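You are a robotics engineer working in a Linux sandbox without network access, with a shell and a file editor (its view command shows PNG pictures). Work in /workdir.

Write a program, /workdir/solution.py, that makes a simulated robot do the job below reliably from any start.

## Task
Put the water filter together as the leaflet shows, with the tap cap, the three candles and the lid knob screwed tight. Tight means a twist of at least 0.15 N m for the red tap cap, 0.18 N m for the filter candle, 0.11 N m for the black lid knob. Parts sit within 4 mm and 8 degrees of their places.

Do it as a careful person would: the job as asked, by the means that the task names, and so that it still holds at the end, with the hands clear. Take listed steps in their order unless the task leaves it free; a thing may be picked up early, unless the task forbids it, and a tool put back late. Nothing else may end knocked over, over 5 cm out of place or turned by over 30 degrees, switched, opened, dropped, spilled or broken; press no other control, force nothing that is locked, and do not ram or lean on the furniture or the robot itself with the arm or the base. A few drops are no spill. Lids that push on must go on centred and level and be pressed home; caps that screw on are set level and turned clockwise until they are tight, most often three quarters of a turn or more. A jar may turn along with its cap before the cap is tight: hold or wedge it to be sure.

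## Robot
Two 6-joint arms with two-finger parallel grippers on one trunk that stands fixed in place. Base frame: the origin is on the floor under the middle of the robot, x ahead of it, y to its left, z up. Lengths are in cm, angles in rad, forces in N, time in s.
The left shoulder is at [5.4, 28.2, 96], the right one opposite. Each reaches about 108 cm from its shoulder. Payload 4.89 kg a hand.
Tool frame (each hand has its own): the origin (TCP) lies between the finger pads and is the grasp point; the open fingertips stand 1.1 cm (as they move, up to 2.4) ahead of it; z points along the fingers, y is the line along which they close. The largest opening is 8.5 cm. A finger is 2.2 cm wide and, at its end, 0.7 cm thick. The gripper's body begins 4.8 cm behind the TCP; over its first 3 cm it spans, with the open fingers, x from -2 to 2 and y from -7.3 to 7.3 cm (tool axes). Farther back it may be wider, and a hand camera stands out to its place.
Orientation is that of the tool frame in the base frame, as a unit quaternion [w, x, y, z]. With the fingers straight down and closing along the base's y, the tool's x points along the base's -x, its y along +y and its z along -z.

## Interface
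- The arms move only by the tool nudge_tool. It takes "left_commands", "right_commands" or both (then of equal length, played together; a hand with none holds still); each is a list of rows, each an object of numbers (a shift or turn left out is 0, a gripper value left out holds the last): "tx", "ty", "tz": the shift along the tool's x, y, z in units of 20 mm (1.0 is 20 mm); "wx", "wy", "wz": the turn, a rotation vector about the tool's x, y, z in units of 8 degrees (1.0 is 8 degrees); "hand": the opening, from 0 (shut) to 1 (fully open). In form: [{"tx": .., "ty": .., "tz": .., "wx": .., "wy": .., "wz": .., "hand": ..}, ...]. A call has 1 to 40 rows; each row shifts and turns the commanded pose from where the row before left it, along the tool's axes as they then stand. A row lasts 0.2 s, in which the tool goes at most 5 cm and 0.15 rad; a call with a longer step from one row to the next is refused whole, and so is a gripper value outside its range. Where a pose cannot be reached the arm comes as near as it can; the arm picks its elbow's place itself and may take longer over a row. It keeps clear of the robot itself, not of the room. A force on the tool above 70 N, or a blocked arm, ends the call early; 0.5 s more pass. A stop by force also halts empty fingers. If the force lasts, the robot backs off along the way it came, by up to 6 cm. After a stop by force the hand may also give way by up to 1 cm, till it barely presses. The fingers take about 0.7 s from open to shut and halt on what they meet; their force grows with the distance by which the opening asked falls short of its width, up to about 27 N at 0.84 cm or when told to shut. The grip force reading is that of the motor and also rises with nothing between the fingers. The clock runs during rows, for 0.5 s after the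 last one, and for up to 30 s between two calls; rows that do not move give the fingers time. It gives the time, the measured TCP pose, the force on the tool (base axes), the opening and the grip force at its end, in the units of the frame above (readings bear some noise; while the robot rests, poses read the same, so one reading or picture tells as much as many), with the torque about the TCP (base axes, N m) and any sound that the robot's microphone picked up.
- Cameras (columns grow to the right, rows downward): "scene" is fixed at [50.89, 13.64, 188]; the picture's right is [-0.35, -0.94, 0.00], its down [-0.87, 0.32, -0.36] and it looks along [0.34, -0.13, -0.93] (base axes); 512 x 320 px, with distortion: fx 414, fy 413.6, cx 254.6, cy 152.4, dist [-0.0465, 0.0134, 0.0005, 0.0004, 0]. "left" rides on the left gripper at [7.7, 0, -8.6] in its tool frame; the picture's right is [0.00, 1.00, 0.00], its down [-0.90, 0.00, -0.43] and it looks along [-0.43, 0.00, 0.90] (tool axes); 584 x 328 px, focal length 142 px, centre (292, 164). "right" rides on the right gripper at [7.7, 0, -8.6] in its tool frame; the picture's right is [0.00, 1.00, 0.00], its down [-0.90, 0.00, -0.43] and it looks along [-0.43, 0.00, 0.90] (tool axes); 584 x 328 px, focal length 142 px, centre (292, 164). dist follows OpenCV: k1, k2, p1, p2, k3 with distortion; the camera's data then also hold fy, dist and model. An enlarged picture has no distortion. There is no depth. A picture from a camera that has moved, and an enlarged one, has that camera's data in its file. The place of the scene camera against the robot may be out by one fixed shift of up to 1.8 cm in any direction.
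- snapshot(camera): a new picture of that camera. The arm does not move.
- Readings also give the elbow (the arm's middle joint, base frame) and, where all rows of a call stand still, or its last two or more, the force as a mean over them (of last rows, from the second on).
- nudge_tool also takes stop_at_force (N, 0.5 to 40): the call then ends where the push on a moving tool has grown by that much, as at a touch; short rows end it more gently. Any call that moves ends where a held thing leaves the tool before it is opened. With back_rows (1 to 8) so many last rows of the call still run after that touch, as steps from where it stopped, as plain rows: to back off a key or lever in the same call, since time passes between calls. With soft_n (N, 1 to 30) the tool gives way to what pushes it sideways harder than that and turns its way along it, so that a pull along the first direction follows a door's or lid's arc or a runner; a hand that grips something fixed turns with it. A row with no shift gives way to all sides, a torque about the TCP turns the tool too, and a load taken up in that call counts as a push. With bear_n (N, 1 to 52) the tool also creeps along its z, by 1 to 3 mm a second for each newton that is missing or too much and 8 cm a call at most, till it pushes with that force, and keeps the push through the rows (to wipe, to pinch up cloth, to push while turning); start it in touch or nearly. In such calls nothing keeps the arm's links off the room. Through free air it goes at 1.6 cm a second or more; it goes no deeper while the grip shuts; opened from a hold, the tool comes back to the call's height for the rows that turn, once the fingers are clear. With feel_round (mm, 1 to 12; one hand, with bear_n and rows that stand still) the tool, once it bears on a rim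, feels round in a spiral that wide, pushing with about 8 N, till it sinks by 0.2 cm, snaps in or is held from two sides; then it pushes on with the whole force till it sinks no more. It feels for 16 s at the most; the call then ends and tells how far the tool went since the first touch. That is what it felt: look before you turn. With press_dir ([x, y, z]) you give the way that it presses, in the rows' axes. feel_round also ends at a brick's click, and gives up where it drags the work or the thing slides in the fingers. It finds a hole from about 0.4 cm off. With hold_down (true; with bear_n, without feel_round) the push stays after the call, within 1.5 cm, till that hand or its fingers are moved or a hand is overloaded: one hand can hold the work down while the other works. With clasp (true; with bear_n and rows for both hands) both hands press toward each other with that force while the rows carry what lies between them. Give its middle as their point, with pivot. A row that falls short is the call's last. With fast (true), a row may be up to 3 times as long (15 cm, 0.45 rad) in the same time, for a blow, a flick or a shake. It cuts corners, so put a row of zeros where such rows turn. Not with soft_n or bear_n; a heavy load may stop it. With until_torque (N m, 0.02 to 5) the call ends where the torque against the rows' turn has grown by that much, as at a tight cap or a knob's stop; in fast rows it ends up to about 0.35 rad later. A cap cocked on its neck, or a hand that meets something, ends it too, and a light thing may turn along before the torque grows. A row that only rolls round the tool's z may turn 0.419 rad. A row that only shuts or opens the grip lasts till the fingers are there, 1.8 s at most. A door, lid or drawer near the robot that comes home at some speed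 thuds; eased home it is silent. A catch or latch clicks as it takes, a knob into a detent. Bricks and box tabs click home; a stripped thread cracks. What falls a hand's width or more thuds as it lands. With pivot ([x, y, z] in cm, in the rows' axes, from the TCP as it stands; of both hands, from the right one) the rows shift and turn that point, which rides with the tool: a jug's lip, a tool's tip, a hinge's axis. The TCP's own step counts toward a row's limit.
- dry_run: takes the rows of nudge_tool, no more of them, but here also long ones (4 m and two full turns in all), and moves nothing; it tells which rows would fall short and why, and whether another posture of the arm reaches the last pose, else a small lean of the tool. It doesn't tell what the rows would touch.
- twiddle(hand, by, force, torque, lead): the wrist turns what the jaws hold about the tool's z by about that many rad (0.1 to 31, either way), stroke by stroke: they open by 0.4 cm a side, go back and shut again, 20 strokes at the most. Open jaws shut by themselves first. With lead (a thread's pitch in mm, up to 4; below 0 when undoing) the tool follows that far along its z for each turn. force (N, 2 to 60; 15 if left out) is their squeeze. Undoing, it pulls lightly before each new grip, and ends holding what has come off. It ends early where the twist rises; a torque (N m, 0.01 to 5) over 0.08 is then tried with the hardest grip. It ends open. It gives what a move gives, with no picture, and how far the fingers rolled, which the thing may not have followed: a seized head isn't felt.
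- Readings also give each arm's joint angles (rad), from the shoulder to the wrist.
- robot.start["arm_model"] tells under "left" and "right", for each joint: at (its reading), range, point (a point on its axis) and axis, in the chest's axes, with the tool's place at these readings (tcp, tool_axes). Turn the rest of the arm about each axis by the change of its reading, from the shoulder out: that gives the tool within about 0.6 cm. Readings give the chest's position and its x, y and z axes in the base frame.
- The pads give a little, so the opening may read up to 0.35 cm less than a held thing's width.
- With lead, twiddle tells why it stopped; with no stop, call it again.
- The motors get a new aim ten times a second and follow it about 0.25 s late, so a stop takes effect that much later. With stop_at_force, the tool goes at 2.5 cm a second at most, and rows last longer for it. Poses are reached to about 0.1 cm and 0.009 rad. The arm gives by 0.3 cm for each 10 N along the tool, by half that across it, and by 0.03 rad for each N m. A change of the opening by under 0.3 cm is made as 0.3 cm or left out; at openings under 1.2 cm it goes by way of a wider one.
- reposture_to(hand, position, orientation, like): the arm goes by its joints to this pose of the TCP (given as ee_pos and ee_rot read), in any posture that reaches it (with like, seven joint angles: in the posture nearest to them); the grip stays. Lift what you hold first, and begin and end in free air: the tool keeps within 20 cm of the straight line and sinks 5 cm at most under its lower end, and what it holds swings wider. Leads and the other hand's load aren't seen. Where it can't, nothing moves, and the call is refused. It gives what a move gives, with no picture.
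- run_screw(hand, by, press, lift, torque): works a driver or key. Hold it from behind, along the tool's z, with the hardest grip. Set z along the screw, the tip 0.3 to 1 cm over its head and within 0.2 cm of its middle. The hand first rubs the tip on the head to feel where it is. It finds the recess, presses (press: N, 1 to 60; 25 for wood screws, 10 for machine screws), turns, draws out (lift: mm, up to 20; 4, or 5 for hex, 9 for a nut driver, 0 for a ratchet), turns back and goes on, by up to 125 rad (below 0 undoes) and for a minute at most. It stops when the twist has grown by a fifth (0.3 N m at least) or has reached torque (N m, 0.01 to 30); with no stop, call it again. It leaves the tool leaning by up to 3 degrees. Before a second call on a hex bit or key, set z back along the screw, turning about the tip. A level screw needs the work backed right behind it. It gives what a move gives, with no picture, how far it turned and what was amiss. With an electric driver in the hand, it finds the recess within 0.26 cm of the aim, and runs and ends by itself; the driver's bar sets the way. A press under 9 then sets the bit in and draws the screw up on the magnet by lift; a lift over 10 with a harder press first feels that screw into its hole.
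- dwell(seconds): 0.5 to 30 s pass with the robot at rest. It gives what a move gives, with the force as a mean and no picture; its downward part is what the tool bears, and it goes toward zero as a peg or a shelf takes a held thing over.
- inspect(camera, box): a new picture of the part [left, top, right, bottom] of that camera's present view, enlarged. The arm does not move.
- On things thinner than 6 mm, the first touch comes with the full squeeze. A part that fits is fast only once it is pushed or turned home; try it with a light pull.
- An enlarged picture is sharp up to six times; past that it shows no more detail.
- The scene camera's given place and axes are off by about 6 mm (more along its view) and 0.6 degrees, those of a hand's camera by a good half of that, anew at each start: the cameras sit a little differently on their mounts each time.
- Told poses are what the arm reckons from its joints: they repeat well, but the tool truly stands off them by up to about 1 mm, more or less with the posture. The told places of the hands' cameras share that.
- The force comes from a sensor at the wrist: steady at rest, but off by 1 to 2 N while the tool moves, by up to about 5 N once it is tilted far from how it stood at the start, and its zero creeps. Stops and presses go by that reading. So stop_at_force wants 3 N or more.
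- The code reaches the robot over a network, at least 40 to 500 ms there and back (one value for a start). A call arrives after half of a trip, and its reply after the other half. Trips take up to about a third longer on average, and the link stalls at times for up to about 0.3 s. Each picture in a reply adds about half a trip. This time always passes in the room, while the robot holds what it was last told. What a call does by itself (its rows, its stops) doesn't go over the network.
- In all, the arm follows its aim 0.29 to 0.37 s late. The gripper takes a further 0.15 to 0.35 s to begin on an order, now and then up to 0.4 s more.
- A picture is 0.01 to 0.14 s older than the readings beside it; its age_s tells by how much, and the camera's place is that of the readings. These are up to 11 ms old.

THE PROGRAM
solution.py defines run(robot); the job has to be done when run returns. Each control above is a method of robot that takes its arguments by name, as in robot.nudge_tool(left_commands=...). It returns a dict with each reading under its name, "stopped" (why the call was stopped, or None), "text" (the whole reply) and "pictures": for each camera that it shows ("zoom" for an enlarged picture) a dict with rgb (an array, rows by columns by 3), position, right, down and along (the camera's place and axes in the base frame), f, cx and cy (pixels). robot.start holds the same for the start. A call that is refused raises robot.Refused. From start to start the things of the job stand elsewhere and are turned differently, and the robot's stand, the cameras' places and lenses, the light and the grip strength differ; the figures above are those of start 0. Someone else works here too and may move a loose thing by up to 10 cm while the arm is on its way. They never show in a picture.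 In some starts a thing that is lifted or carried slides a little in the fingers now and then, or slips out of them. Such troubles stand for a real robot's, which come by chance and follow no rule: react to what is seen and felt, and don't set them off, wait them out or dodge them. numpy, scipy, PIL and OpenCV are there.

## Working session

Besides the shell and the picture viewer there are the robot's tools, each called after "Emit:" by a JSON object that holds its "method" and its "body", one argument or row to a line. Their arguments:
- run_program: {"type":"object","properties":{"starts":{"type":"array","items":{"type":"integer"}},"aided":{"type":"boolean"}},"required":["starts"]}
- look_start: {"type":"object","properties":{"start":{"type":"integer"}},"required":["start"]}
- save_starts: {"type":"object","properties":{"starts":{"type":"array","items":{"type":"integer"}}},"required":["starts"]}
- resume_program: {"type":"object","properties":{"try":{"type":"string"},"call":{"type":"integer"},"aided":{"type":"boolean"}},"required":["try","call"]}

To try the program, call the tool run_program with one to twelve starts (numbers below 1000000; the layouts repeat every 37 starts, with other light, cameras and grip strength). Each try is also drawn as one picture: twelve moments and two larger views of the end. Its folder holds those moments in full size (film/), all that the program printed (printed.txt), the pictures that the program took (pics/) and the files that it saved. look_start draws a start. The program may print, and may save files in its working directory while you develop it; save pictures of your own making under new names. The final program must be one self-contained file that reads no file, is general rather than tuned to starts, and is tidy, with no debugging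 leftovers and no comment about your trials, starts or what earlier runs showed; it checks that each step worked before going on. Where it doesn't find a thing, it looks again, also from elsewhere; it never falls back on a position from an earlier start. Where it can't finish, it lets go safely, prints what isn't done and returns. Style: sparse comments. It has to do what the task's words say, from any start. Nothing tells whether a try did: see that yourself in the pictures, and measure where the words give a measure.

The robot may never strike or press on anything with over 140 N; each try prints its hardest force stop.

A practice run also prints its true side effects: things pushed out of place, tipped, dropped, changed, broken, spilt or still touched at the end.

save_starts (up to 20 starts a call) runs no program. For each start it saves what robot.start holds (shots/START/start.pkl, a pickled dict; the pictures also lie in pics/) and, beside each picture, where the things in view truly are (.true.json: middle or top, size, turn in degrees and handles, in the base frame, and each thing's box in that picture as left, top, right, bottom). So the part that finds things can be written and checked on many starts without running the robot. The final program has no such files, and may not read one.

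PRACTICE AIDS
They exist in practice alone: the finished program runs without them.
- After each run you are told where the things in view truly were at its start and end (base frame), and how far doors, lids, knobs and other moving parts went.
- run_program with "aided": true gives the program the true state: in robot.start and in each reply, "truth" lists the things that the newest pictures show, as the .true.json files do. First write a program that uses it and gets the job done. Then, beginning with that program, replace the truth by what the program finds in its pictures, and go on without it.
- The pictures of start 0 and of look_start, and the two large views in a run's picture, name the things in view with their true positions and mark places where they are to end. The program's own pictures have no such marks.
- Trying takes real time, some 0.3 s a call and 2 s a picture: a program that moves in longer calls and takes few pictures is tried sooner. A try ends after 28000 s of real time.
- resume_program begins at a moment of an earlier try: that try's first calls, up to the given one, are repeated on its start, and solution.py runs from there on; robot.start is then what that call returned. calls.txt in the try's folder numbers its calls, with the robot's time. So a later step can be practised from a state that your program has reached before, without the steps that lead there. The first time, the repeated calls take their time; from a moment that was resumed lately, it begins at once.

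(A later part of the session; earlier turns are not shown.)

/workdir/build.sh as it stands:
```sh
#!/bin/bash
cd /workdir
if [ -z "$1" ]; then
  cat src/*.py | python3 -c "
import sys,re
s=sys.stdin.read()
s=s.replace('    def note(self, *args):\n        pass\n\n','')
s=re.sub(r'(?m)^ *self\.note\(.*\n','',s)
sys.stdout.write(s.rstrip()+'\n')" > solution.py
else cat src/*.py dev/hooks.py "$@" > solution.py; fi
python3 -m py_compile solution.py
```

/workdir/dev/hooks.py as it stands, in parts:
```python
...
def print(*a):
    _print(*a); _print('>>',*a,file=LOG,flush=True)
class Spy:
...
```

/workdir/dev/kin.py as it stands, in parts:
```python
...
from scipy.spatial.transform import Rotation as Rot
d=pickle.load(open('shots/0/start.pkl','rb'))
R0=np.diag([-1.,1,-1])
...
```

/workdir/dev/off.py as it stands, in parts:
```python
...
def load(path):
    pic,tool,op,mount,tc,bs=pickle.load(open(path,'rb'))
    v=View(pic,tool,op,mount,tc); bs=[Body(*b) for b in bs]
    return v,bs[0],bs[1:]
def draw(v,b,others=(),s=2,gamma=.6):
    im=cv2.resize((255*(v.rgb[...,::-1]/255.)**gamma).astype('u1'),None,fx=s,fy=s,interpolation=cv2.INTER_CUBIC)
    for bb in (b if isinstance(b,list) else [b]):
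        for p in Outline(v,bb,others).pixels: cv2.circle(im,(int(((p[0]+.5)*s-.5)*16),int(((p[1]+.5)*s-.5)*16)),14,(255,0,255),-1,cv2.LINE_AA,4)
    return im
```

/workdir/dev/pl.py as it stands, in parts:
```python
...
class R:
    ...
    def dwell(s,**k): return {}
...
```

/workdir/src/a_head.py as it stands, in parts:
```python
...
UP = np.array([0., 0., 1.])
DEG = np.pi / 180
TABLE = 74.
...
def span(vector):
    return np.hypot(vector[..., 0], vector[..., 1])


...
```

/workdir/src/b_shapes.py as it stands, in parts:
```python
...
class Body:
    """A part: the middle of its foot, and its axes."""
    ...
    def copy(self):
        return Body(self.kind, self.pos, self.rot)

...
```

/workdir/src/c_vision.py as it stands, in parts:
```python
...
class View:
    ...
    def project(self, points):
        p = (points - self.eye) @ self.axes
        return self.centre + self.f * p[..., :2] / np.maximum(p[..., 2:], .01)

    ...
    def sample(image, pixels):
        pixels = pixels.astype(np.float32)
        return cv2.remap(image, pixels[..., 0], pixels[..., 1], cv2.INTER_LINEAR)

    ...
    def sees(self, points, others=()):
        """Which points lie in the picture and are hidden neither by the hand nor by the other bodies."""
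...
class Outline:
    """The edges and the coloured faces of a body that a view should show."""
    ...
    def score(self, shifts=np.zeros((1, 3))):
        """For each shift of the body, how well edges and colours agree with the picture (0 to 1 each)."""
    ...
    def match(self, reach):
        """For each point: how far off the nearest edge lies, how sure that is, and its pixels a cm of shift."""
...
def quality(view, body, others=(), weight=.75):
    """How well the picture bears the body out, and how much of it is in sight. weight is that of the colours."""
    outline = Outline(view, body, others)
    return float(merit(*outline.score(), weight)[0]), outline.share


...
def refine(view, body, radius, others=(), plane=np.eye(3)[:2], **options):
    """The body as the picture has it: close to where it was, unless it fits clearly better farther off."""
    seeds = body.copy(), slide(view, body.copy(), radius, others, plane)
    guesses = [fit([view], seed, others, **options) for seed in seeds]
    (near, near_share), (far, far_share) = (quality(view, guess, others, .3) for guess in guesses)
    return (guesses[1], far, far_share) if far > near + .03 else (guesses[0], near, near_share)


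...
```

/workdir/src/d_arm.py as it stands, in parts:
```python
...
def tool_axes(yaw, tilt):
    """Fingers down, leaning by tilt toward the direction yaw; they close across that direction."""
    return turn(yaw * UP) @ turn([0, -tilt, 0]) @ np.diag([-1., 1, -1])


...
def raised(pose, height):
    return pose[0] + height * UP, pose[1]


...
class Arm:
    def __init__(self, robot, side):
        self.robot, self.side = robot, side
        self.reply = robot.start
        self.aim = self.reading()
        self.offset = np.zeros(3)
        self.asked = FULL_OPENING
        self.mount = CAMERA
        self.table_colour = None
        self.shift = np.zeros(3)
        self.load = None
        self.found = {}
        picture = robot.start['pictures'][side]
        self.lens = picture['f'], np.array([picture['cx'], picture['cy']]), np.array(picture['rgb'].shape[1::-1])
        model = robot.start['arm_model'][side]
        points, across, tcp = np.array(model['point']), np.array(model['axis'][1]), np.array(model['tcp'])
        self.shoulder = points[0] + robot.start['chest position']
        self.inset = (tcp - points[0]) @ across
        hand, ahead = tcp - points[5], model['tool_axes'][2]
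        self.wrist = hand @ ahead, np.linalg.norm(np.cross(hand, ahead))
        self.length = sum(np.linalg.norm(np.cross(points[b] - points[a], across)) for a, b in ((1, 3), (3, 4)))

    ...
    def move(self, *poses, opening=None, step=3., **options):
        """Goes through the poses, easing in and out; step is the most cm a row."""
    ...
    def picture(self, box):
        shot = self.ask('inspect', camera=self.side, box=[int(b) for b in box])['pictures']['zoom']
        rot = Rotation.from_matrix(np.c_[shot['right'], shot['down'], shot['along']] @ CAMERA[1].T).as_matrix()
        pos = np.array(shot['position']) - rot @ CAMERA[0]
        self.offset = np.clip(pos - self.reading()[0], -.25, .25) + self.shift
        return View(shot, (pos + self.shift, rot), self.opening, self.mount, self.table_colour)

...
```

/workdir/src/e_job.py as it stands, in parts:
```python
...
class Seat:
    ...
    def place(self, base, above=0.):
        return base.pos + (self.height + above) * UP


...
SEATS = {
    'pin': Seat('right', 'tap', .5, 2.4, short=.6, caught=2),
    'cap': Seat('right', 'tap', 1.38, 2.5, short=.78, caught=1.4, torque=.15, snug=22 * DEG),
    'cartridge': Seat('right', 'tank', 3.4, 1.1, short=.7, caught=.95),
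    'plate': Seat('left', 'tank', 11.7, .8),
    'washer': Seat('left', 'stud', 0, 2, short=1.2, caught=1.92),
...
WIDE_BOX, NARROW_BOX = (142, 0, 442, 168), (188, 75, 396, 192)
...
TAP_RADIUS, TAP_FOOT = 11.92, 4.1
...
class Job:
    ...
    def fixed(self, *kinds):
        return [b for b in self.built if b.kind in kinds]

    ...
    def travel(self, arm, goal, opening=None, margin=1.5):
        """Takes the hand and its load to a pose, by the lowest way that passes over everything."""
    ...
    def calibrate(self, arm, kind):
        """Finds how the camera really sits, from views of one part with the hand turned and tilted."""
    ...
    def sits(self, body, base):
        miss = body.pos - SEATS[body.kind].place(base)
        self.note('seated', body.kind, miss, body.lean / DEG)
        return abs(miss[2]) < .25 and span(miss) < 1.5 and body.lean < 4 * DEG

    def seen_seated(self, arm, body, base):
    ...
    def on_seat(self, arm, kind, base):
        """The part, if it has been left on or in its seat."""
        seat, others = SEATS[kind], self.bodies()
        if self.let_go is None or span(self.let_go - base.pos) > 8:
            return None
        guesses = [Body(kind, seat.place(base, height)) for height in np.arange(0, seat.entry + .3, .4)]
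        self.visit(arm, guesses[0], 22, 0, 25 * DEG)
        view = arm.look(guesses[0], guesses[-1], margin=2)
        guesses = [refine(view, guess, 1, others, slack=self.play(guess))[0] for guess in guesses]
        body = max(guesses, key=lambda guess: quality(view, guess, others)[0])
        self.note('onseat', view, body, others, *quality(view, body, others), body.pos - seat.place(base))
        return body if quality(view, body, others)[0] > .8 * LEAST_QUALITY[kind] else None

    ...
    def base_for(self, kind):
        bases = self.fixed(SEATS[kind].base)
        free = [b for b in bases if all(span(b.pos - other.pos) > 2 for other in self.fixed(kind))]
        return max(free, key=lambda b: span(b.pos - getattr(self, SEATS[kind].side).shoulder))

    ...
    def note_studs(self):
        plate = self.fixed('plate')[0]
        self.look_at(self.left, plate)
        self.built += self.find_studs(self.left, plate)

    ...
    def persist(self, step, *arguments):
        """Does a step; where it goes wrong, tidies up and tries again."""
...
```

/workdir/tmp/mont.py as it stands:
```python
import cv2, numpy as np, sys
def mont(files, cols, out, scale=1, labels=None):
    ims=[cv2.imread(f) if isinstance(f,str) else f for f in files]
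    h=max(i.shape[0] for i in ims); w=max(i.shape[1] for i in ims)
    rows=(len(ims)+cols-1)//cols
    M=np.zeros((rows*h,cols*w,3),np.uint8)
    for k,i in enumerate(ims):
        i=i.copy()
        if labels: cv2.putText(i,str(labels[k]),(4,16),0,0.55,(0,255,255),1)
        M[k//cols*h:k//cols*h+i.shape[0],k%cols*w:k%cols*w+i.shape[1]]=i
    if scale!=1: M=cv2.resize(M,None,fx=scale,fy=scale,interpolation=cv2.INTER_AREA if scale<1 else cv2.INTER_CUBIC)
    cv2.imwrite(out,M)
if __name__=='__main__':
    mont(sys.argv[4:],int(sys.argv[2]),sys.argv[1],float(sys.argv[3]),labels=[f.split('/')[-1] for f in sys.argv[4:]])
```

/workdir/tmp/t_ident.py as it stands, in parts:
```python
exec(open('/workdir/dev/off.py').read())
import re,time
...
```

View /workdir/tmp/m.png

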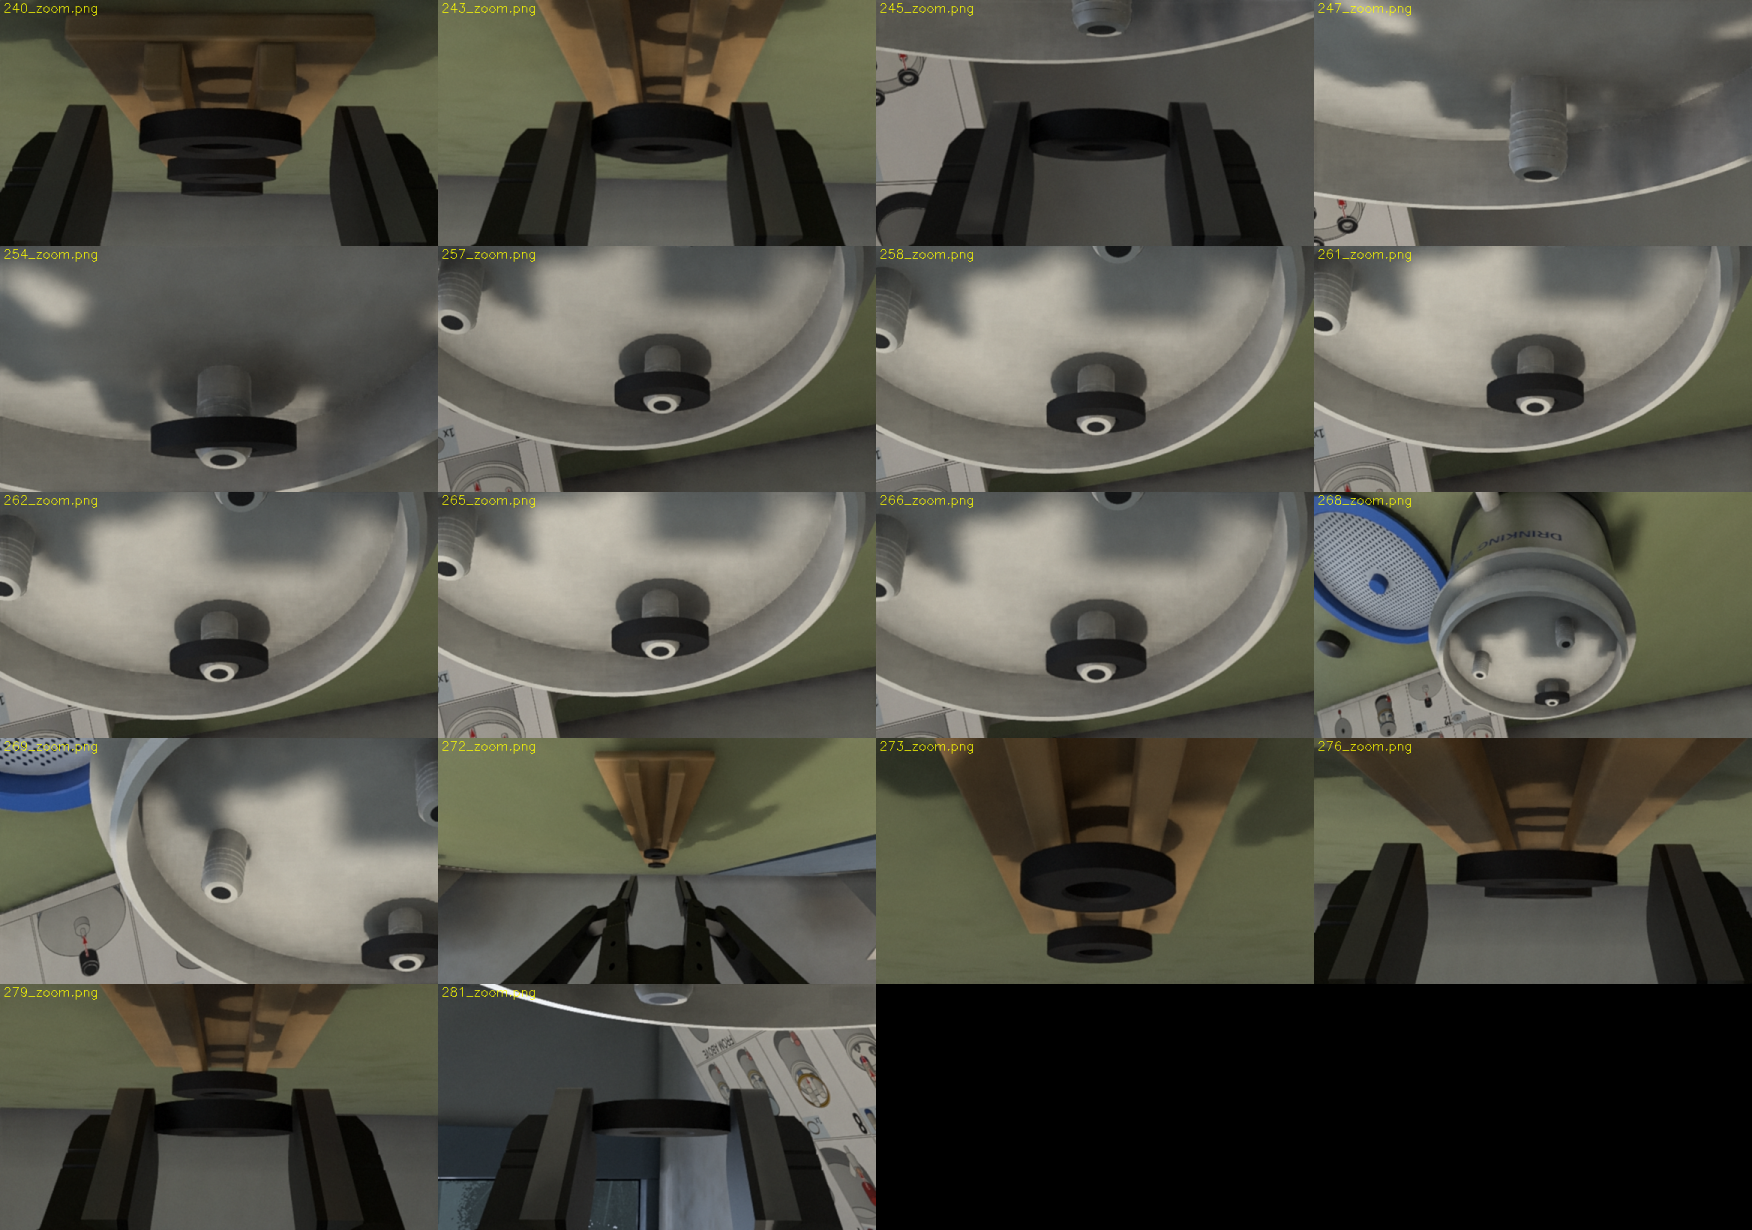

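```bash
cd /workdir && python3 - <<'E'
import glob,re,numpy as np,collections
d=collections.defaultdict(list)
for f in glob.glob('runs/04[245]_*/log.txt'):
    for l in open(f):
        m=re.match(r'\d+ seated ([a-z ]+?) \[(.*?)\] (\S+)',l)
        if m: d[m[1]].append([*map(float,m[2].split()),float(m[3])])
for k,v in d.items():
    v=np.array(v); s=np.hypot(v[:,0],v[:,1])
    print(k,len(v),'span p50 %.2f p95 %.2f max %.2f'%(np.median(s),np.percentile(s,95),s.max()),'z %.2f..%.2f'%(v[:,2].min(),v[:,2].max()),'lean max %.1f'%v[:,3].max())
E
grep -h "does not sit" runs/0[34]*/printed.txt | sort | uniq -c; grep -h "down .*" runs/045_start5/log.txt | head -20; grep -h "plan washer" runs/04[457]*/log.txt | head -12
```

```text
pin 21 span p50 0.05 p95 0.12 max 0.12 z -0.05..0.02 lean max 0.0
cap 21 span p50 0.17 p95 0.45 max 0.46 z -0.11..0.03 lean max 0.0
cartridge 20 span p50 0.06 p95 0.10 max 0.18 z -0.07..0.07 lean max 1.6
plate 21 span p50 0.05 p95 0.13 max 1.14 z -0.03..0.78 lean max 5.8
washer 59 span p50 0.06 p95 0.16 max 0.20 z -0.09..0.13 lean max 0.0
candle 46 span p50 0.26 p95 0.47 max 0.53 z -0.10..0.05 lean max 0.0
ring 13 span p50 0.08 p95 0.11 max 0.13 z -0.08..0.06 lean max 1.4
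upper tank 13 span p50 0.11 p95 0.16 max 0.16 z -0.13..-0.05 lean max 0.7
sieve 13 span p50 0.05 p95 0.12 max 0.13 z -0.01..0.03 lean max 0.4
lid 14 span p50 0.04 p95 0.33 max 0.33 z -0.21..0.08 lean max 1.0
knob 12 span p50 0.21 p95 0.31 max 0.37 z -0.03..0.06 lean max 0.0
      3 Setback: the candle does not sit in its place.
      3 Setback: the washer does not sit in its place.
51 down 4 [-0.01 -0.03  0.06]
73 down 4 [0.12 0.09 0.77]
150 down 4 [ 0.07 -0.03  0.18]
182 down 4 [0.07 0.07 0.01]
208 down 3 [ 0.04 -0.06  0.64]
230 down 3 [-0.02  0.03  0.69]
251 down 3 [ 0.06 -0.01  0.65]
275 down 4 [-0.06 -0.04  0.68]
355 down 4 [0.02 0.01 0.71]
431 down 4 [ 0.02 -0.02  0.81]
507 down 4 [-0.03  0.03  1.44]
529 down 4 [-0.   -0.06  0.14]
550 down 4 [ 0.02 -0.    0.03]
571 down 4 [-0.   -0.01  0.06]
596 down 4 [-0.03 -0.02  0.53]
191 plan washer 5.26 [18.  1. 20.] 0
214 plan washer 6.47 [ 18. -83.  20.] 0
236 plan washer 3.36 [ 18. -49.  10.] 0
190 plan washer 4.86 [25. -0. 20.] 0
212 plan washer 6.18 [ 25. -94.  20.] 0
234 plan washer 1.80 [ 25. -60.   5.] 0
194 plan washer 5.36 [21.  1. 25.] 0
216 plan washer 6.93 [ 21. -83.  25.] 0
238 plan washer 5.09 [ 21. -59.  25.] 0
229 plan washer 4.31 [ 8. -1. 15.] 0
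251 plan washer 6.24 [  8. -94.  20.] 0
273 plan washer 7.21 [  8. -60.  35.] 0
```

```bash
cd /workdir && grep -l "does not sit" runs/0[34]*/printed.txt; python3 - <<'E'
s=open('src/e_job.py').read()
def rep(a,b):
    global s
    assert s.count(a)==1,a
    s=s.replace(a,b)
rep("""        return abs(miss[2]) < .25 and span(miss) < 1.5 and body.lean < 4 * DEG
""","""        aside = 1.5 if SEATS[body.kind].torque else .55
        return abs(miss[2]) < .25 and span(miss) < aside and body.lean < 4 * DEG
""")
rep("""        body = max(guesses, key=lambda guess: quality(view, guess, others)[0])
""","""        # seen aslant, a part that is stuck high up looks much like one that lies aside
        body = max(guesses, key=lambda guess: quality(view, guess, others)[0] - .2 * span(guess.pos - base.pos))
""")
open('src/e_job.py','w').write(s)
E
cat > dev/stuck.py <<'E'
NAMES={'steel lower tank':'tank','orange valve pin':'pin','mineral cartridge':'cartridge','candle plate':'plate','black washer':'washer','yellow sealing ring':'ring','clear upper tank':'upper tank','blue sieve':'sieve','steel lid':'lid','red tap cap':'cap','filter candle':'candle','black lid knob':'knob'}
def run(robot):
    spy=Spy(robot); job=Job(spy); arm=job.left; job.active=arm; arm.asked=arm.opening
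    arm.move(raised(arm.commanded,10))
    truth=spy.snapshot(camera='scene')['truth']
    print([(t['name'],t['centre']) for t in truth if 'washer' in t['name']])
    c=np.array([95.95,-7.45,74.])
    job.built=[Body('tank',c),Body('tap',c+[-TAP_RADIUS,0,TAP_FOOT]),Body('plate',c+11.7*UP)]
    job.built+=[Body(k,SEATS[k].place(job.fixed(SEATS[k].base)[0])) for k in ('pin','cap','cartridge')]
    job.loose=[Body('lid',[74.3,17.7,74]),Body('ring',[72.4,38.2,74]),Body('upper tank',[73.3,-47,74]),Body('sieve',[91.5,-23.3,74]),Body('knob',[95.6,-36.4,74]),
      Body('washer',[96.3,34.8,75.3]),Body('washer',[102.8,35.4,75.3])]+[Body('candle',p) for p in ([79,-14.2,74],[78.8,-22.3,74],[78.8,-30.9,74])]
    job.rack=6*DEG
    dummy=Body('washer',[0,0,0]); job.built.append(dummy)
    job.travel(arm,(np.array([74,24,TABLE+38]),tool_axes(0,12*DEG)),opening=0.)
    view=arm.picture(WIDE_BOX); spots=np.array([(74+a,24+b,TABLE) for a in range(-8,20) for b in range(-25,15)])
    arm.table_colour=np.median(view.sample(view.tones,view.project(spots[view.sees(spots)])[None])[0],0)
    job.calibrate(arm,'lid'); job.built.remove(dummy)
    job.note_studs()
    base=job.base_for('washer'); job.let_go=base.pos
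    job.persist(job.fit_part,'washer',base)
    job.persist(job.park,arm)
E
./build.sh dev/stuck.py
```

```text
runs/035_start12/printed.txt
runs/041_start4/printed.txt
runs/046_start125/printed.txt
```

Emit:
{"method": "resume_program", "body": {
  "try": "046_start125",
  "call": 217,
  "aided": true
}}

```text
start 125: the program crashed; ended at 421 s after 0 calls; force stops 0; side effects: none; picture: runs/048_start125/film.png
truly, at the start (base frame, cm): steel lower tank middle [86.5, -1.6, 80.2], turned -89.0 degrees; orange valve pin middle [61.6, -4.3, 75.7], turned -79.0 degrees; mineral cartridge middle [66.9, -28.6, 77.4], turned -96.0 degrees; candle plate middle [94.0, 19.3, 75.6], turned -100.0 degrees; black washer middle [102.8, 35.4, 75.5], turned -84.0 degrees; black washer middle [96.3, 34.8, 75.5], turned -84.0 degrees; black washer middle [89.9, 34.1, 75.5], turned -84.0 degrees; yellow sealing ring middle [72.4, 38.2, 74.4], turned -76.0 degrees; clear upper tank middle [73.3, -47.0, 79.0], turned -120.0 degrees; blue sieve middle [91.5, -23.3, 74.9], turned -86.0 degrees; steel lid middle [74.3, 17.7, 76.1], turned -87.0 degrees; red tap cap middle [68.2, -5.1, 75.5], turned -109.0 degrees; filter candle middle [79.0, -14.2, 77.6], turned -122.0 degrees; filter candle middle [78.8, -22.3, 77.6], turned -118.0 degrees; filter candle middle [78.8, -30.9, 77.6], turned -85.0 degrees; black lid knob middle [95.6, -36.4, 75.2], turned -95.0 degrees
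truly, at the end (base frame, cm): steel lower tank middle [93.7, -7.3, 80.2], turned -88.0 degrees; orange valve pin middle [84.3, -7.6, 80.3], turned -88.0 degrees; mineral cartridge middle [96.2, -7.1, 80.8], turned -84.0 degrees; candle plate middle [96.2, -7.1, 87.3], turned -84.0 degrees; black washer middle [102.8, 35.4, 75.5], turned -84.0 degrees; black washer middle [96.3, 34.8, 75.5], turned -84.0 degrees; black washer middle [100.2, -6.7, 88.5], turned -113.0 degrees; yellow sealing ring middle [72.4, 38.2, 74.4], turned -76.0 degrees; clear upper tank middle [73.3, -47.0, 79.0], turned -120.0 degrees; blue sieve middle [91.5, -23.3, 74.9], turned -86.0 degrees; steel lid middle [74.3, 17.7, 76.1], turned -87.0 degrees; red tap cap middle [84.3, -7.6, 81.0], turned -123.0 degrees; filter candle middle [79.0, -14.2, 77.6], turned -122.0 degrees; filter candle middle [78.8, -22.3, 77.6], turned -118.0 degrees; filter candle middle [78.8, -30.9, 77.6], turned -85.0 degrees; black lid knob middle [95.6, -36.4, 75.2], turned -95.0 degrees
Traceback (most recent call last):
  File "solution.py", line 1669, in run
    spy=Spy(robot); job=Job(spy); arm=job.left; job.active=arm; arm.asked=arm.opening
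                        ~~~^^^^^
  File "solution.py", line 875, in __init__
    self.left, self.right = Arm(robot, 'left'), Arm(robot, 'right')
                            ~~~^^^^^^^^^^^^^^^
  File "solution.py", line 612, in __init__
    picture = robot.start['pictures'][side]
              ~~~~~~~~~~~~~~~~~~~~~~~^^^^^^
KeyError: 'left'
```

```bash
cd /workdir && ls shots | tr '\n' ' '; cat runs/046_start125/pics/000_left.json; python3 - <<'E'
import pickle,json,numpy as np
st=pickle.load(open('shots/0/start.pkl','rb'))
am=json.loads(json.dumps(st['arm_model'],default=lambda x:np.asarray(x).tolist()))
lens={s:json.load(open(f'runs/046_start125/pics/000_{s}.json')) for s in ('left','right')}
s=open('dev/stuck.py').read()
s=s.replace("    spy=Spy(robot); job=Job(spy)","    spy=Spy(robot); spy.start=dict(robot.dwell(seconds=.5),arm_model=AM,pictures={k:dict(f=v['f'],cx=v['cx'],cy=v['cy'],rgb=np.zeros((328,584,3))) for k,v in LENS.items()})\n    job=Job(spy)")
lens={k:{q:v.get(q,v.get(q+'_px')) for q in ('f','cx','cy')} for k,v in lens.items()}
print(lens)
open('dev/stuck.py','w').write('AM=%r\nLENS=%r\n'%(am,lens)+s)
E
./build.sh dev/stuck.py
```

```text
0 1 10 11 12 13 14 15 16 17 18 19 2 3 4 5 6 7 8 9 {"position": [58.54, 32.82, 109.13], "right": [-0.0001, 1.0, -0.0001], "down": [0.9034, 0.0001, 0.4288], "along": [0.4288, -0.0001, -0.9034], "f": 142.5, "cx": 292.0, "cy": 164.0, "age_s": 0.085}{'left': {'f': 142.5, 'cx': 292.0, 'cy': 164.0}, 'right': {'f': 142.5, 'cx': 292.0, 'cy': 164.0}}
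```

Emit:
{"method": "resume_program", "body": {
  "try": "046_start125",
  "call": 217,
  "aided": true
}}

```text
start 125: the program ran to its end; ended at 483 s after 40 calls; force stops 0; side effects: none; picture: runs/049_start125/film.png
truly, at the start (base frame, cm): steel lower tank middle [86.5, -1.6, 80.2], turned -89.0 degrees; orange valve pin middle [61.6, -4.3, 75.7], turned -79.0 degrees; mineral cartridge middle [66.9, -28.6, 77.4], turned -96.0 degrees; candle plate middle [94.0, 19.3, 75.6], turned -100.0 degrees; black washer middle [102.8, 35.4, 75.5], turned -84.0 degrees; black washer middle [96.3, 34.8, 75.5], turned -84.0 degrees; black washer middle [89.9, 34.1, 75.5], turned -84.0 degrees; yellow sealing ring middle [72.4, 38.2, 74.4], turned -76.0 degrees; clear upper tank middle [73.3, -47.0, 79.0], turned -120.0 degrees; blue sieve middle [91.5, -23.3, 74.9], turned -86.0 degrees; steel lid middle [74.3, 17.7, 76.1], turned -87.0 degrees; red tap cap middle [68.2, -5.1, 75.5], turned -109.0 degrees; filter candle middle [79.0, -14.2, 77.6], turned -122.0 degrees; filter candle middle [78.8, -22.3, 77.6], turned -118.0 degrees; filter candle middle [78.8, -30.9, 77.6], turned -85.0 degrees; black lid knob middle [95.6, -36.4, 75.2], turned -95.0 degrees
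truly, at the end (base frame, cm): steel lower tank middle [93.7, -7.3, 80.2], turned -88.0 degrees; candle plate middle [96.3, -7.1, 87.3], turned -84.0 degrees; black washer middle [102.8, 35.4, 75.5], turned -84.0 degrees; black washer middle [96.3, 34.8, 75.5], turned -84.0 degrees; black washer middle [100.3, -6.7, 88.5], turned -113.0 degrees; yellow sealing ring middle [72.4, 38.2, 74.4], turned -76.0 degrees; clear upper tank middle [73.3, -47.0, 79.0], turned -120.0 degrees; blue sieve middle [91.5, -23.3, 74.9], turned -86.0 degrees; steel lid middle [74.3, 17.7, 76.1], turned -87.0 degrees; red tap cap middle [84.3, -7.6, 81.0], turned -123.0 degrees; filter candle middle [79.0, -14.2, 77.6], turned -122.0 degrees; filter candle middle [78.8, -22.3, 77.6], turned -118.0 degrees; filter candle middle [78.8, -30.9, 77.6], turned -85.0 degrees; black lid knob middle [95.6, -36.4, 75.2], turned -95.0 degrees
[('black washer', [102.8, 35.4, 75.5]), ('black washer', [96.3, 34.8, 75.5]), ('black washer', [100.2, -6.7, 88.5])]
Setback: the washer does not sit in its place.
Setback: the washer does not sit in its place.
Setback: the fingers do not stand round the washer.
Setback: the washer does not sit in its place.
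```

```bash
cd /workdir && cat runs/049*/log.txt | cut -c1-200; grep -B12 "does not sit" runs/035_start12/log.txt runs/041_start4/log.txt | cut -c1-170 | tail -50
```

```text
>> [('black washer', [102.8, 35.4, 75.5]), ('black washer', [96.3, 34.8, 75.5]), ('black washer', [100.2, -6.7, 88.5])]
12 calibrate lid [-0.01  0.02  0.44] [74.28 17.59 74.03] [0.91 0.89 0.83 0.89]
14 measure plate [96.13 -7.25 85.7 ] lean 0.0 0.77 1.00 [ 0.18  0.2  -0.  ]
17 onseat washer [100.26  -6.79  86.75] lean 0.0 0.46 0.63 [ 0.16  0.04 -0.25]
17 seated washer [ 0.16  0.04 -0.25] 0.00
18 measure washer [100.33  -6.83  86.69] lean 0.0 0.54 0.61 [ 0.07 -0.04 -0.06]
18 seated washer [ 0.23  0.01 -0.31] 0.00
>> Setback: the washer does not sit in its place.
21 onseat washer [100.26  -6.79  86.76] lean 0.0 0.46 0.63 [ 0.15  0.05 -0.24]
21 seated washer [ 0.15  0.05 -0.24] 0.00
22 measure washer [100.34  -6.82  86.68] lean 0.0 0.54 0.61 [ 0.08 -0.03 -0.08]
22 seated washer [ 0.23  0.01 -0.32] 0.00
>> Setback: the washer does not sit in its place.
25 onseat washer [100.26  -6.77  86.75] lean 0.0 0.46 0.63 [ 0.15  0.07 -0.25]
25 seated washer [ 0.15  0.07 -0.25] 0.00
25 plan washer 45.42 [-40. -20.  45.] 0
28 measure washer [99.88 -6.45 86.75] lean 0.0 0.38 0.64 [-0.38  0.32  0.  ]
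>> Setback: the fingers do not stand round the washer.
33 onseat washer [100.27  -6.73  86.84] lean 0.0 0.40 0.61 [ 0.16  0.11 -0.16]
33 seated washer [ 0.16  0.11 -0.16] 0.00
34 measure washer [100.37  -6.76  86.74] lean 0.0 0.54 0.57 [ 0.1  -0.04 -0.1 ]
34 seated washer [ 0.27  0.07 -0.26] 0.00
>> Setback: the washer does not sit in its place.
37 onseat washer [100.28  -6.71  86.9 ] lean 0.0 0.41 0.60 [ 0.18  0.12 -0.1 ]
37 seated washer [ 0.18  0.12 -0.1 ] 0.00
38 measure washer [100.39  -6.74  86.81] lean 0.0 0.51 0.57 [ 0.1  -0.03 -0.09]
38 seated washer [ 0.28  0.09 -0.19] 0.00
runs/035_start12/log.txt-301 stroke 14 89.87 [ 4.3 -2.6  2.8] False 0.02 618.40
runs/035_start12/log.txt-303 stroke 15 90.44 [ 6.5 -3.7  2.8] False 0.05 628.00
runs/035_start12/log.txt-305 stroke 16 15.53 [ 0.3  1.2 -0.1] True -0.09 634.80
runs/035_start12/log.txt-307 measure candle [89.21 -4.15 87.53] lean 0.0 0.79 1.00 [-0.06 -0.22 -0.02]
runs/035_start12/log.txt-309 stroke 17 4.30 [0.6 0.9 1.5] True -0.11 641.10
runs/035_start12/log.txt->> candle  tank -98 plate -103 andle -94
runs/035_start12/log.txt->> candle grip 23 fz 5 0:-0 -3:34 -7:43 -11:42 -15:50 -19:49 -23:42 -27:45 |  tank -98 plate -111 andle -104
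runs/035_start12/log.txt->> candle grip 21 fz 7 0:6 -4:29 -8:34 -11:36 -16:43 -20:47 -24:33 -27:45 |  tank -101 plate -118 andle -112
runs/035_start12/log.txt->> candle grip 22 fz 6 0:-0 -4:24 -8:22 -11:23 -16:16 -20:32 -23:40 -28:23 |  tank -102 plate -123 andle -119
runs/035_start12/log.txt->>    [371 nudge_tool] stopped in row 1 (right hand): the held thing left the tool; the commanded pose is now the measured one
runs/035_start12/log.txt->> candle grip 17 fz 1 -0:-11 4:-24 8:-28 12:-15 16:-16 20:-12 21:-4 28:-2 |  tank -106 plate -152 andle -147
runs/035_start12/log.txt-377 measure candle [89.26 -4.13 87.52] lean 0.0 0.11 1.00 [ 0.04 -0.07  0.02]
runs/035_start12/log.txt:>> Setback: the candle does not sit in its place.
--
runs/035_start12/log.txt-588 stroke 12 89.59 [ 2.9 -0.1  2.9] False 0.04 1153.50
runs/035_start12/log.txt-590 stroke 13 89.46 [6.3 1.5 5.2] False 0.05 1161.90
runs/035_start12/log.txt-592 measure candle [85.21  0.49 87.58] lean 0.0 0.76 1.00 [ 0.17  0.04 -0.05]
runs/035_start12/log.txt-594 stroke 14 89.60 [ 6.  -0.2  4.2] False 0.06 1172.30
runs/035_start12/log.txt-596 stroke 15 87.35 [-0.8  0.8  1.8] True -0.10 1182.20
runs/035_start12/log.txt-598 stroke 16 3.65 [1.2 0.7 0.1] True -0.08 1188.40
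runs/035_start12/log.txt->> candle  tank -105 plate -118 andle -113 andle 19
runs/035_start12/log.txt->> candle grip 22 fz 6 -0:-1 -3:39 -7:33 -11:33 -15:51 -19:57 -23:48 -27:50 |  tank -109 plate -128 andle -123 andle 10
runs/035_start12/log.txt->> candle grip 22 fz 5 0:4 -3:48 -7:44 -11:44 -15:31 -19:52 -23:41 -27:51 |  tank -114 plate -131 andle -126 andle 7
runs/035_start12/log.txt->> candle grip 23 fz 7 0:7 -3:65 -7:51 -11:53 -16:32 -20:24 -23:39 -27:50 |  tank -126 plate -145 andle -140 andle -7
runs/035_start12/log.txt->> candle grip 23 fz 5 0:-7 4:-24 8:-25 12:-31 16:-23 20:-23 24:-21 28:-13 |  tank -127 plate -145 andle -140 andle 16
runs/035_start12/log.txt-666 measure candle [84.99  0.47 87.22] lean 0.0 0.21 1.00 [-0.05 -0.04 -0.28]
runs/035_start12/log.txt:>> Setback: the candle does not sit in its place.
--
runs/041_start4/log.txt-398 measure candle [89.29 -4.38 87.47] lean 0.0 0.82 1.00 [-0.18 -0.69 -0.  ]
runs/041_start4/log.txt-400 stroke 20 2.03 [ 0.2  1.7 -0.7] True -0.22 840.90
runs/041_start4/log.txt-405 twist [0.21 0.17 0.14 0.09]
runs/041_start4/log.txt-410 twist candle 0.23 [-0.07 -0.09 -0.08 -0.07]
runs/041_start4/log.txt-412 stroke 21 0.11 [ 0.7  1.8 -1.5] True -0.22 858.30
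runs/041_start4/log.txt-417 twist [0.25 0.16 0.08 0.04]
runs/041_start4/log.txt-422 twist candle 0.21 [-0.08 -0.09 -0.07 -0.07]
runs/041_start4/log.txt-424 stroke 22 0.34 [ 0.   1.3 -1.5] True -0.14 875.80
runs/041_start4/log.txt-429 twist [0.28 0.22 0.19 0.17]
runs/041_start4/log.txt-434 twist candle 0.27 [-0.06 -0.05 -0.06 -0.06]
runs/041_start4/log.txt-437 measure candle [89.1  -5.02 87.44] lean 0.0 0.85 1.00 [-0.34 -0.49 -0.06]
runs/041_start4/log.txt-437 seated candle [-0.45 -1.59 -0.06] 0.00
runs/041_start4/log.txt:>> Setback: the candle does not sit in its place.
```

```bash
cd /workdir && cat dev/off.py; ls runs/049*/ | head -40; python3 tmp/mont.py tmp/m.png 2 1.3 runs/049*/v017_onseat*.jpg runs/049*/v018_measure*.jpg runs/049*/v028*.jpg runs/049*/v038*.jpg
```

```text
import glob,pickle,sys
src=''.join(open(f).read() for f in sorted(glob.glob('/workdir/src/*.py')))
exec(src)
np.set_printoptions(precision=3,suppress=True,linewidth=200)
sys.path.insert(0,'/workdir/tmp')
from mont import mont
def load(path):
    pic,tool,op,mount,tc,bs=pickle.load(open(path,'rb'))
    v=View(pic,tool,op,mount,tc); bs=[Body(*b) for b in bs]
    return v,bs[0],bs[1:]
def draw(v,b,others=(),s=2,gamma=.6):
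    im=cv2.resize((255*(v.rgb[...,::-1]/255.)**gamma).astype('u1'),None,fx=s,fy=s,interpolation=cv2.INTER_CUBIC)
    for bb in (b if isinstance(b,list) else [b]):
        for p in Outline(v,bb,others).pixels: cv2.circle(im,(int(((p[0]+.5)*s-.5)*16),int(((p[1]+.5)*s-.5)*16)),14,(255,0,255),-1,cv2.LINE_AA,4)
    return im
calls.txt
film
film.png
log.txt
pics
printed.txt
solution.py
v014.pkl
v014_measure_plate.jpg
v017.pkl
v017_onseat_washer.jpg
v018.pkl
v018_measure_washer.jpg
v021.pkl
v021_onseat_washer.jpg
v022.pkl
v022_measure_washer.jpg
v025.pkl
v025_onseat_washer.jpg
v028.pkl
v028_measure_washer.jpg
v033.pkl
v033_onseat_washer.jpg
v034.pkl
v034_measure_washer.jpg
v037.pkl
v037_onseat_washer.jpg
v038.pkl
v038_measure_washer.jpg
```

View /workdir/tmp/m.png

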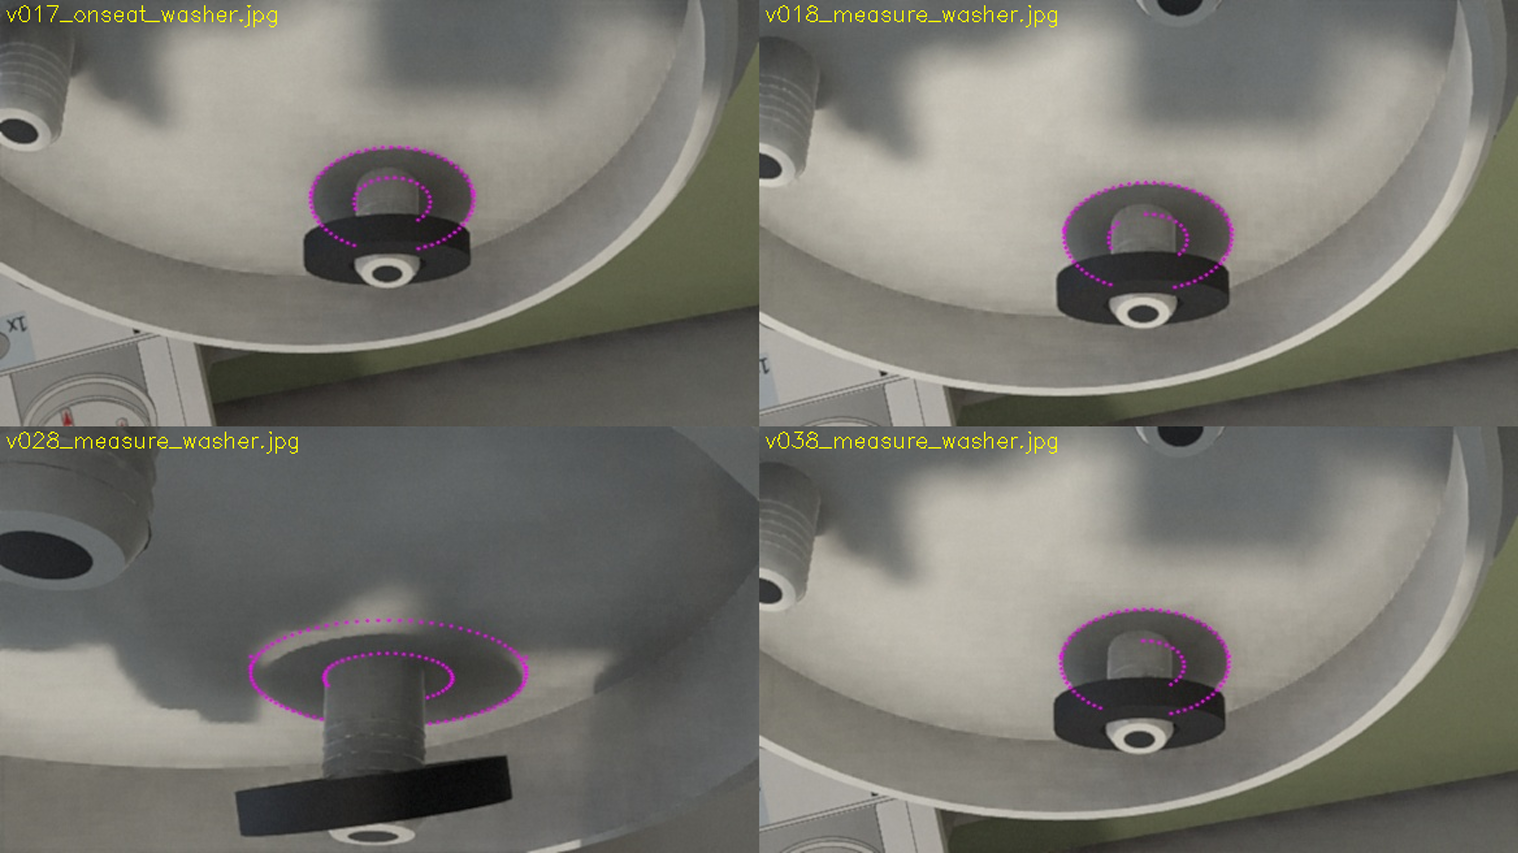

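```bash
cd /workdir && python3 - <<'E'
import glob,re,numpy as np
rows=[]
for f in glob.glob('runs/0[34]*/log.txt'):
    step=None;last=None;val=None
    for l in open(f):
        if l.startswith('== step'): step=l.split()[3]
        if step!='washer': continue
        m=re.match(r'\d+ down \d \[(.*?)\]',l)
        if m: last=float(m[1].split()[2])
        m=re.match(r'(\d+) measure washer \[.*?\] lean \S+ (\S+) (\S+)',l)
        if m: val=float(m[2]),int(m[1])
        m=re.match(r'\d+ seated washer \[(.*?)\]',l)
        if m and last is not None: rows.append((last,val[0],float(m[1].split()[2]),f[:-8],val[1]))
a=np.array([r[:3] for r in rows]); print(len(a)); print(np.histogram(a[:,0],np.arange(0,2.1,.2))); print(np.histogram(a[:,1],np.arange(0.3,1.01,.1)))
print(sorted(rows,key=lambda r:r[1])[:8])
import pickle; pickle.dump(rows,open('tmp/wrows.pkl','wb'))
E
cat > tmp/wtest.py <<'E'
exec(open('/workdir/dev/off.py').read())
import os
def hyp(v,b,others,show=False):
    stud=min([o for o in others if o.kind=='stud'],key=lambda o:span(o.pos-b.pos))
    out=[]
    for h in np.arange(0,2.3,.4):
        g=Body('washer',stud.pos+h*UP)
        g=refine(v,g,.3,others,slack=(.2,.2,1,.1,.1,1e-4))[0]
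        out.append((quality(v,g,others)[0],g.pos-stud.pos,g.lean/DEG,g))
        if show: print('  %.1f q %.2f'%(h,out[-1][0]),out[-1][1],'%.1f'%out[-1][2])
    return max(out,key=lambda o:o[0])
for n in (17,18,28,38):
    v,b,o=load(glob.glob('/workdir/runs/049*/v%03d.pkl'%n)[0]); print(n); hyp(v,b,o,True)
res=[]
for r in pickle.load(open('tmp/wrows.pkl','rb')):
    f='%s/v%03d.pkl'%(r[3],r[4])
    if not os.path.exists(f): continue
    try: v,b,o=load(f)
    except Exception as e: continue
    q,d,l,g=hyp(v,b,o); res.append((q,*d,l))
    if abs(d[2])>.2 or l>4 or q<.5: print(f,'%.2f'%q,d,'%.1f'%l)
res=np.array(res); print(len(res),res.min(0),res.max(0))
E
python3 tmp/wtest.py
```

```text
107
(array([ 0,  0,  0, 85,  2,  0,  0,  0, 12,  8]), array([0. , 0.2, 0.4, 0.6, 0.8, 1. , 1.2, 1.4, 1.6, 1.8, 2. ]))
(array([ 0,  0,  0, 19, 29, 54,  5]), array([0.3, 0.4, 0.5, 0.6, 0.7, 0.8, 0.9, 1. ]))
[(0.76, 0.61, -0.08, 'runs/045_start50', 204), (0.73, 0.62, -0.04, 'runs/042_start2', 250), (0.7, 0.64, -0.09, 'runs/041_start11', 216), (1.69, 0.64, -0.1, 'runs/041_start4', 227), (0.72, 0.66, -0.06, 'runs/042_start4', 211), (1.74, 0.66, -0.08, 'runs/044_start11', 211), (0.69, 0.67, -0.07, 'runs/045_start37', 213), (0.75, 0.67, -0.06, 'runs/041_start12', 230)]
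17
  0.0 q 0.46 [ 0.094  0.064 -0.27 ] 2.9
  0.4 q 0.26 [0.044 0.074 0.371] 1.1
  0.8 q 0.20 [-0.005 -0.009  0.802] 2.7
  1.2 q 0.43 [-0.055 -0.001  1.011] 9.7
  1.6 q 0.34 [-0.334  0.101  1.308] 8.2
  2.0 q 0.19 [-0.013  0.025  1.924] 2.1
18
  0.0 q 0.44 [ 0.082  0.059 -0.278] 3.4
  0.4 q 0.25 [0.02  0.048 0.388] 1.7
  0.8 q 0.33 [-0.382  0.177  0.906] 6.1
  1.2 q 0.42 [-0.056  0.001  1.018] 9.7
  1.6 q 0.30 [-0.295  0.087  1.314] 7.2
  2.0 q 0.13 [-0.003  0.033  1.923] 2.4
28
  0.0 q 0.28 [-0.012  0.464 -0.111] 3.8
  0.4 q 0.11 [-0.155  0.285  0.385] 3.2
  0.8 q 0.18 [ 0.263 -0.171  0.847] 3.6
  1.2 q 0.25 [ 0.003 -0.076  1.1  ] 7.9
  1.6 q 0.63 [-0.005 -0.036  1.344] 17.4
  2.0 q 0.27 [-0.345  0.387  1.873] 5.1
38
  0.0 q 0.45 [ 0.168  0.126 -0.181] 3.2
  0.4 q 0.34 [-0.168  0.253  0.086] 4.6
  0.8 q 0.32 [-0.002  0.101  0.754] 6.8
  1.2 q 0.42 [0.001 0.074 1.113] 9.6
  1.6 q 0.27 [0.117 0.087 1.39 ] 6.5
  2.0 q 0.15 [0.021 0.08  2.027] 2.3
runs/045_start53/v211.pkl 0.76 [-0.17   0.049 -0.004] 8.8
runs/045_start50/v204.pkl 0.75 [-0.069 -0.059  0.   ] 8.4
runs/045_start50/v226.pkl 0.79 [0.036 0.044 0.008] 8.7
runs/042_start8/v352.pkl 0.00 [0. 0. 0.] 0.0
runs/045_start40/v248.pkl 0.77 [-0.112 -0.     0.037] 7.8
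runs/044_start11/v211.pkl 0.78 [-0.023  0.019 -0.008] 8.6
runs/041_start11/v216.pkl 0.75 [-0.146  0.012 -0.032] 9.0
runs/043_start0/v246.pkl 0.73 [-0.132  0.026  0.002] 9.2
runs/041_start40/v213.pkl 0.76 [-0.022 -0.034 -0.023] 8.6
runs/043_start16/v255.pkl 0.82 [0.07  0.152 0.012] 7.4
runs/041_start4/v227.pkl 0.76 [-0.061  0.017 -0.027] 9.0
runs/043_start17/v185.pkl 0.79 [-0.096 -0.055  0.005] 8.1
runs/043_start17/v250.pkl 0.83 [0.002 0.012 0.005] 7.6
runs/042_start15/v216.pkl 0.77 [-0.131 -0.048  0.004] 9.2
runs/041_start12/v252.pkl 0.84 [-0.046  0.064  0.008] 7.7
107 [ 0.    -0.179 -0.157 -0.104  0.   ] [0.929 0.122 0.152 0.115 9.189]
```

```bash
cd /workdir && cat > tmp/wtest2.py <<'E'
exec(open('/workdir/dev/off.py').read())
import os
def tone(v,b,o):
    ol=Outline(v,b,o); t=v.sample(v.tones,v.project(ol.faces)[None])[0]
    return np.r_[np.percentile(t[:,2],[25,50,75]),quality(v,b,o)[0],ol.score()[1][0]]
for n in (17,18,28,38):
    v,b,o=load(glob.glob('/workdir/runs/049*/v%03d.pkl'%n)[0]); print(n,tone(v,b,o))
res=[]
for r in pickle.load(open('tmp/wrows.pkl','rb')):
    f='%s/v%03d.pkl'%(r[3],r[4])
    if not os.path.exists(f): continue
    v,b,o=load(f)
    if len(Outline(v,b,o).faces): res.append(tone(v,b,o))
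res=np.array(res); print(len(res)); print(np.percentile(res,[0,5,50,95,100],axis=0))
ims=[]
for f in ('runs/045_start53/v211.pkl','runs/045_start50/v204.pkl'):
    v,b,o=load(f); ims.append(draw(v,b,o,1)); g=refine(v,b.copy(),.3,o,slack=(.2,.2,1,.1,.1,1e-4))[0]; ims.append(draw(v,g,o,1))
mont(ims,2,'tmp/m.png',1.3)
E
python3 tmp/wtest2.py
```

```text
17 [-1.035 -0.912 -0.783  0.461  0.765]
18 [-0.911 -0.772 -0.644  0.477  0.765]
28 [-0.926 -0.853 -0.684  0.367  0.902]
38 [-0.91  -0.759 -0.019  0.408  0.619]
107
[[-2.31  -2.219 -2.149  0.604  0.931]
 [-2.239 -2.124 -2.05   0.662  0.969]
 [-2.043 -1.824 -1.73   0.812  1.   ]
 [-1.774 -1.525 -1.155  0.899  1.   ]
 [-1.335 -0.929 -0.793  0.928  1.   ]]
```

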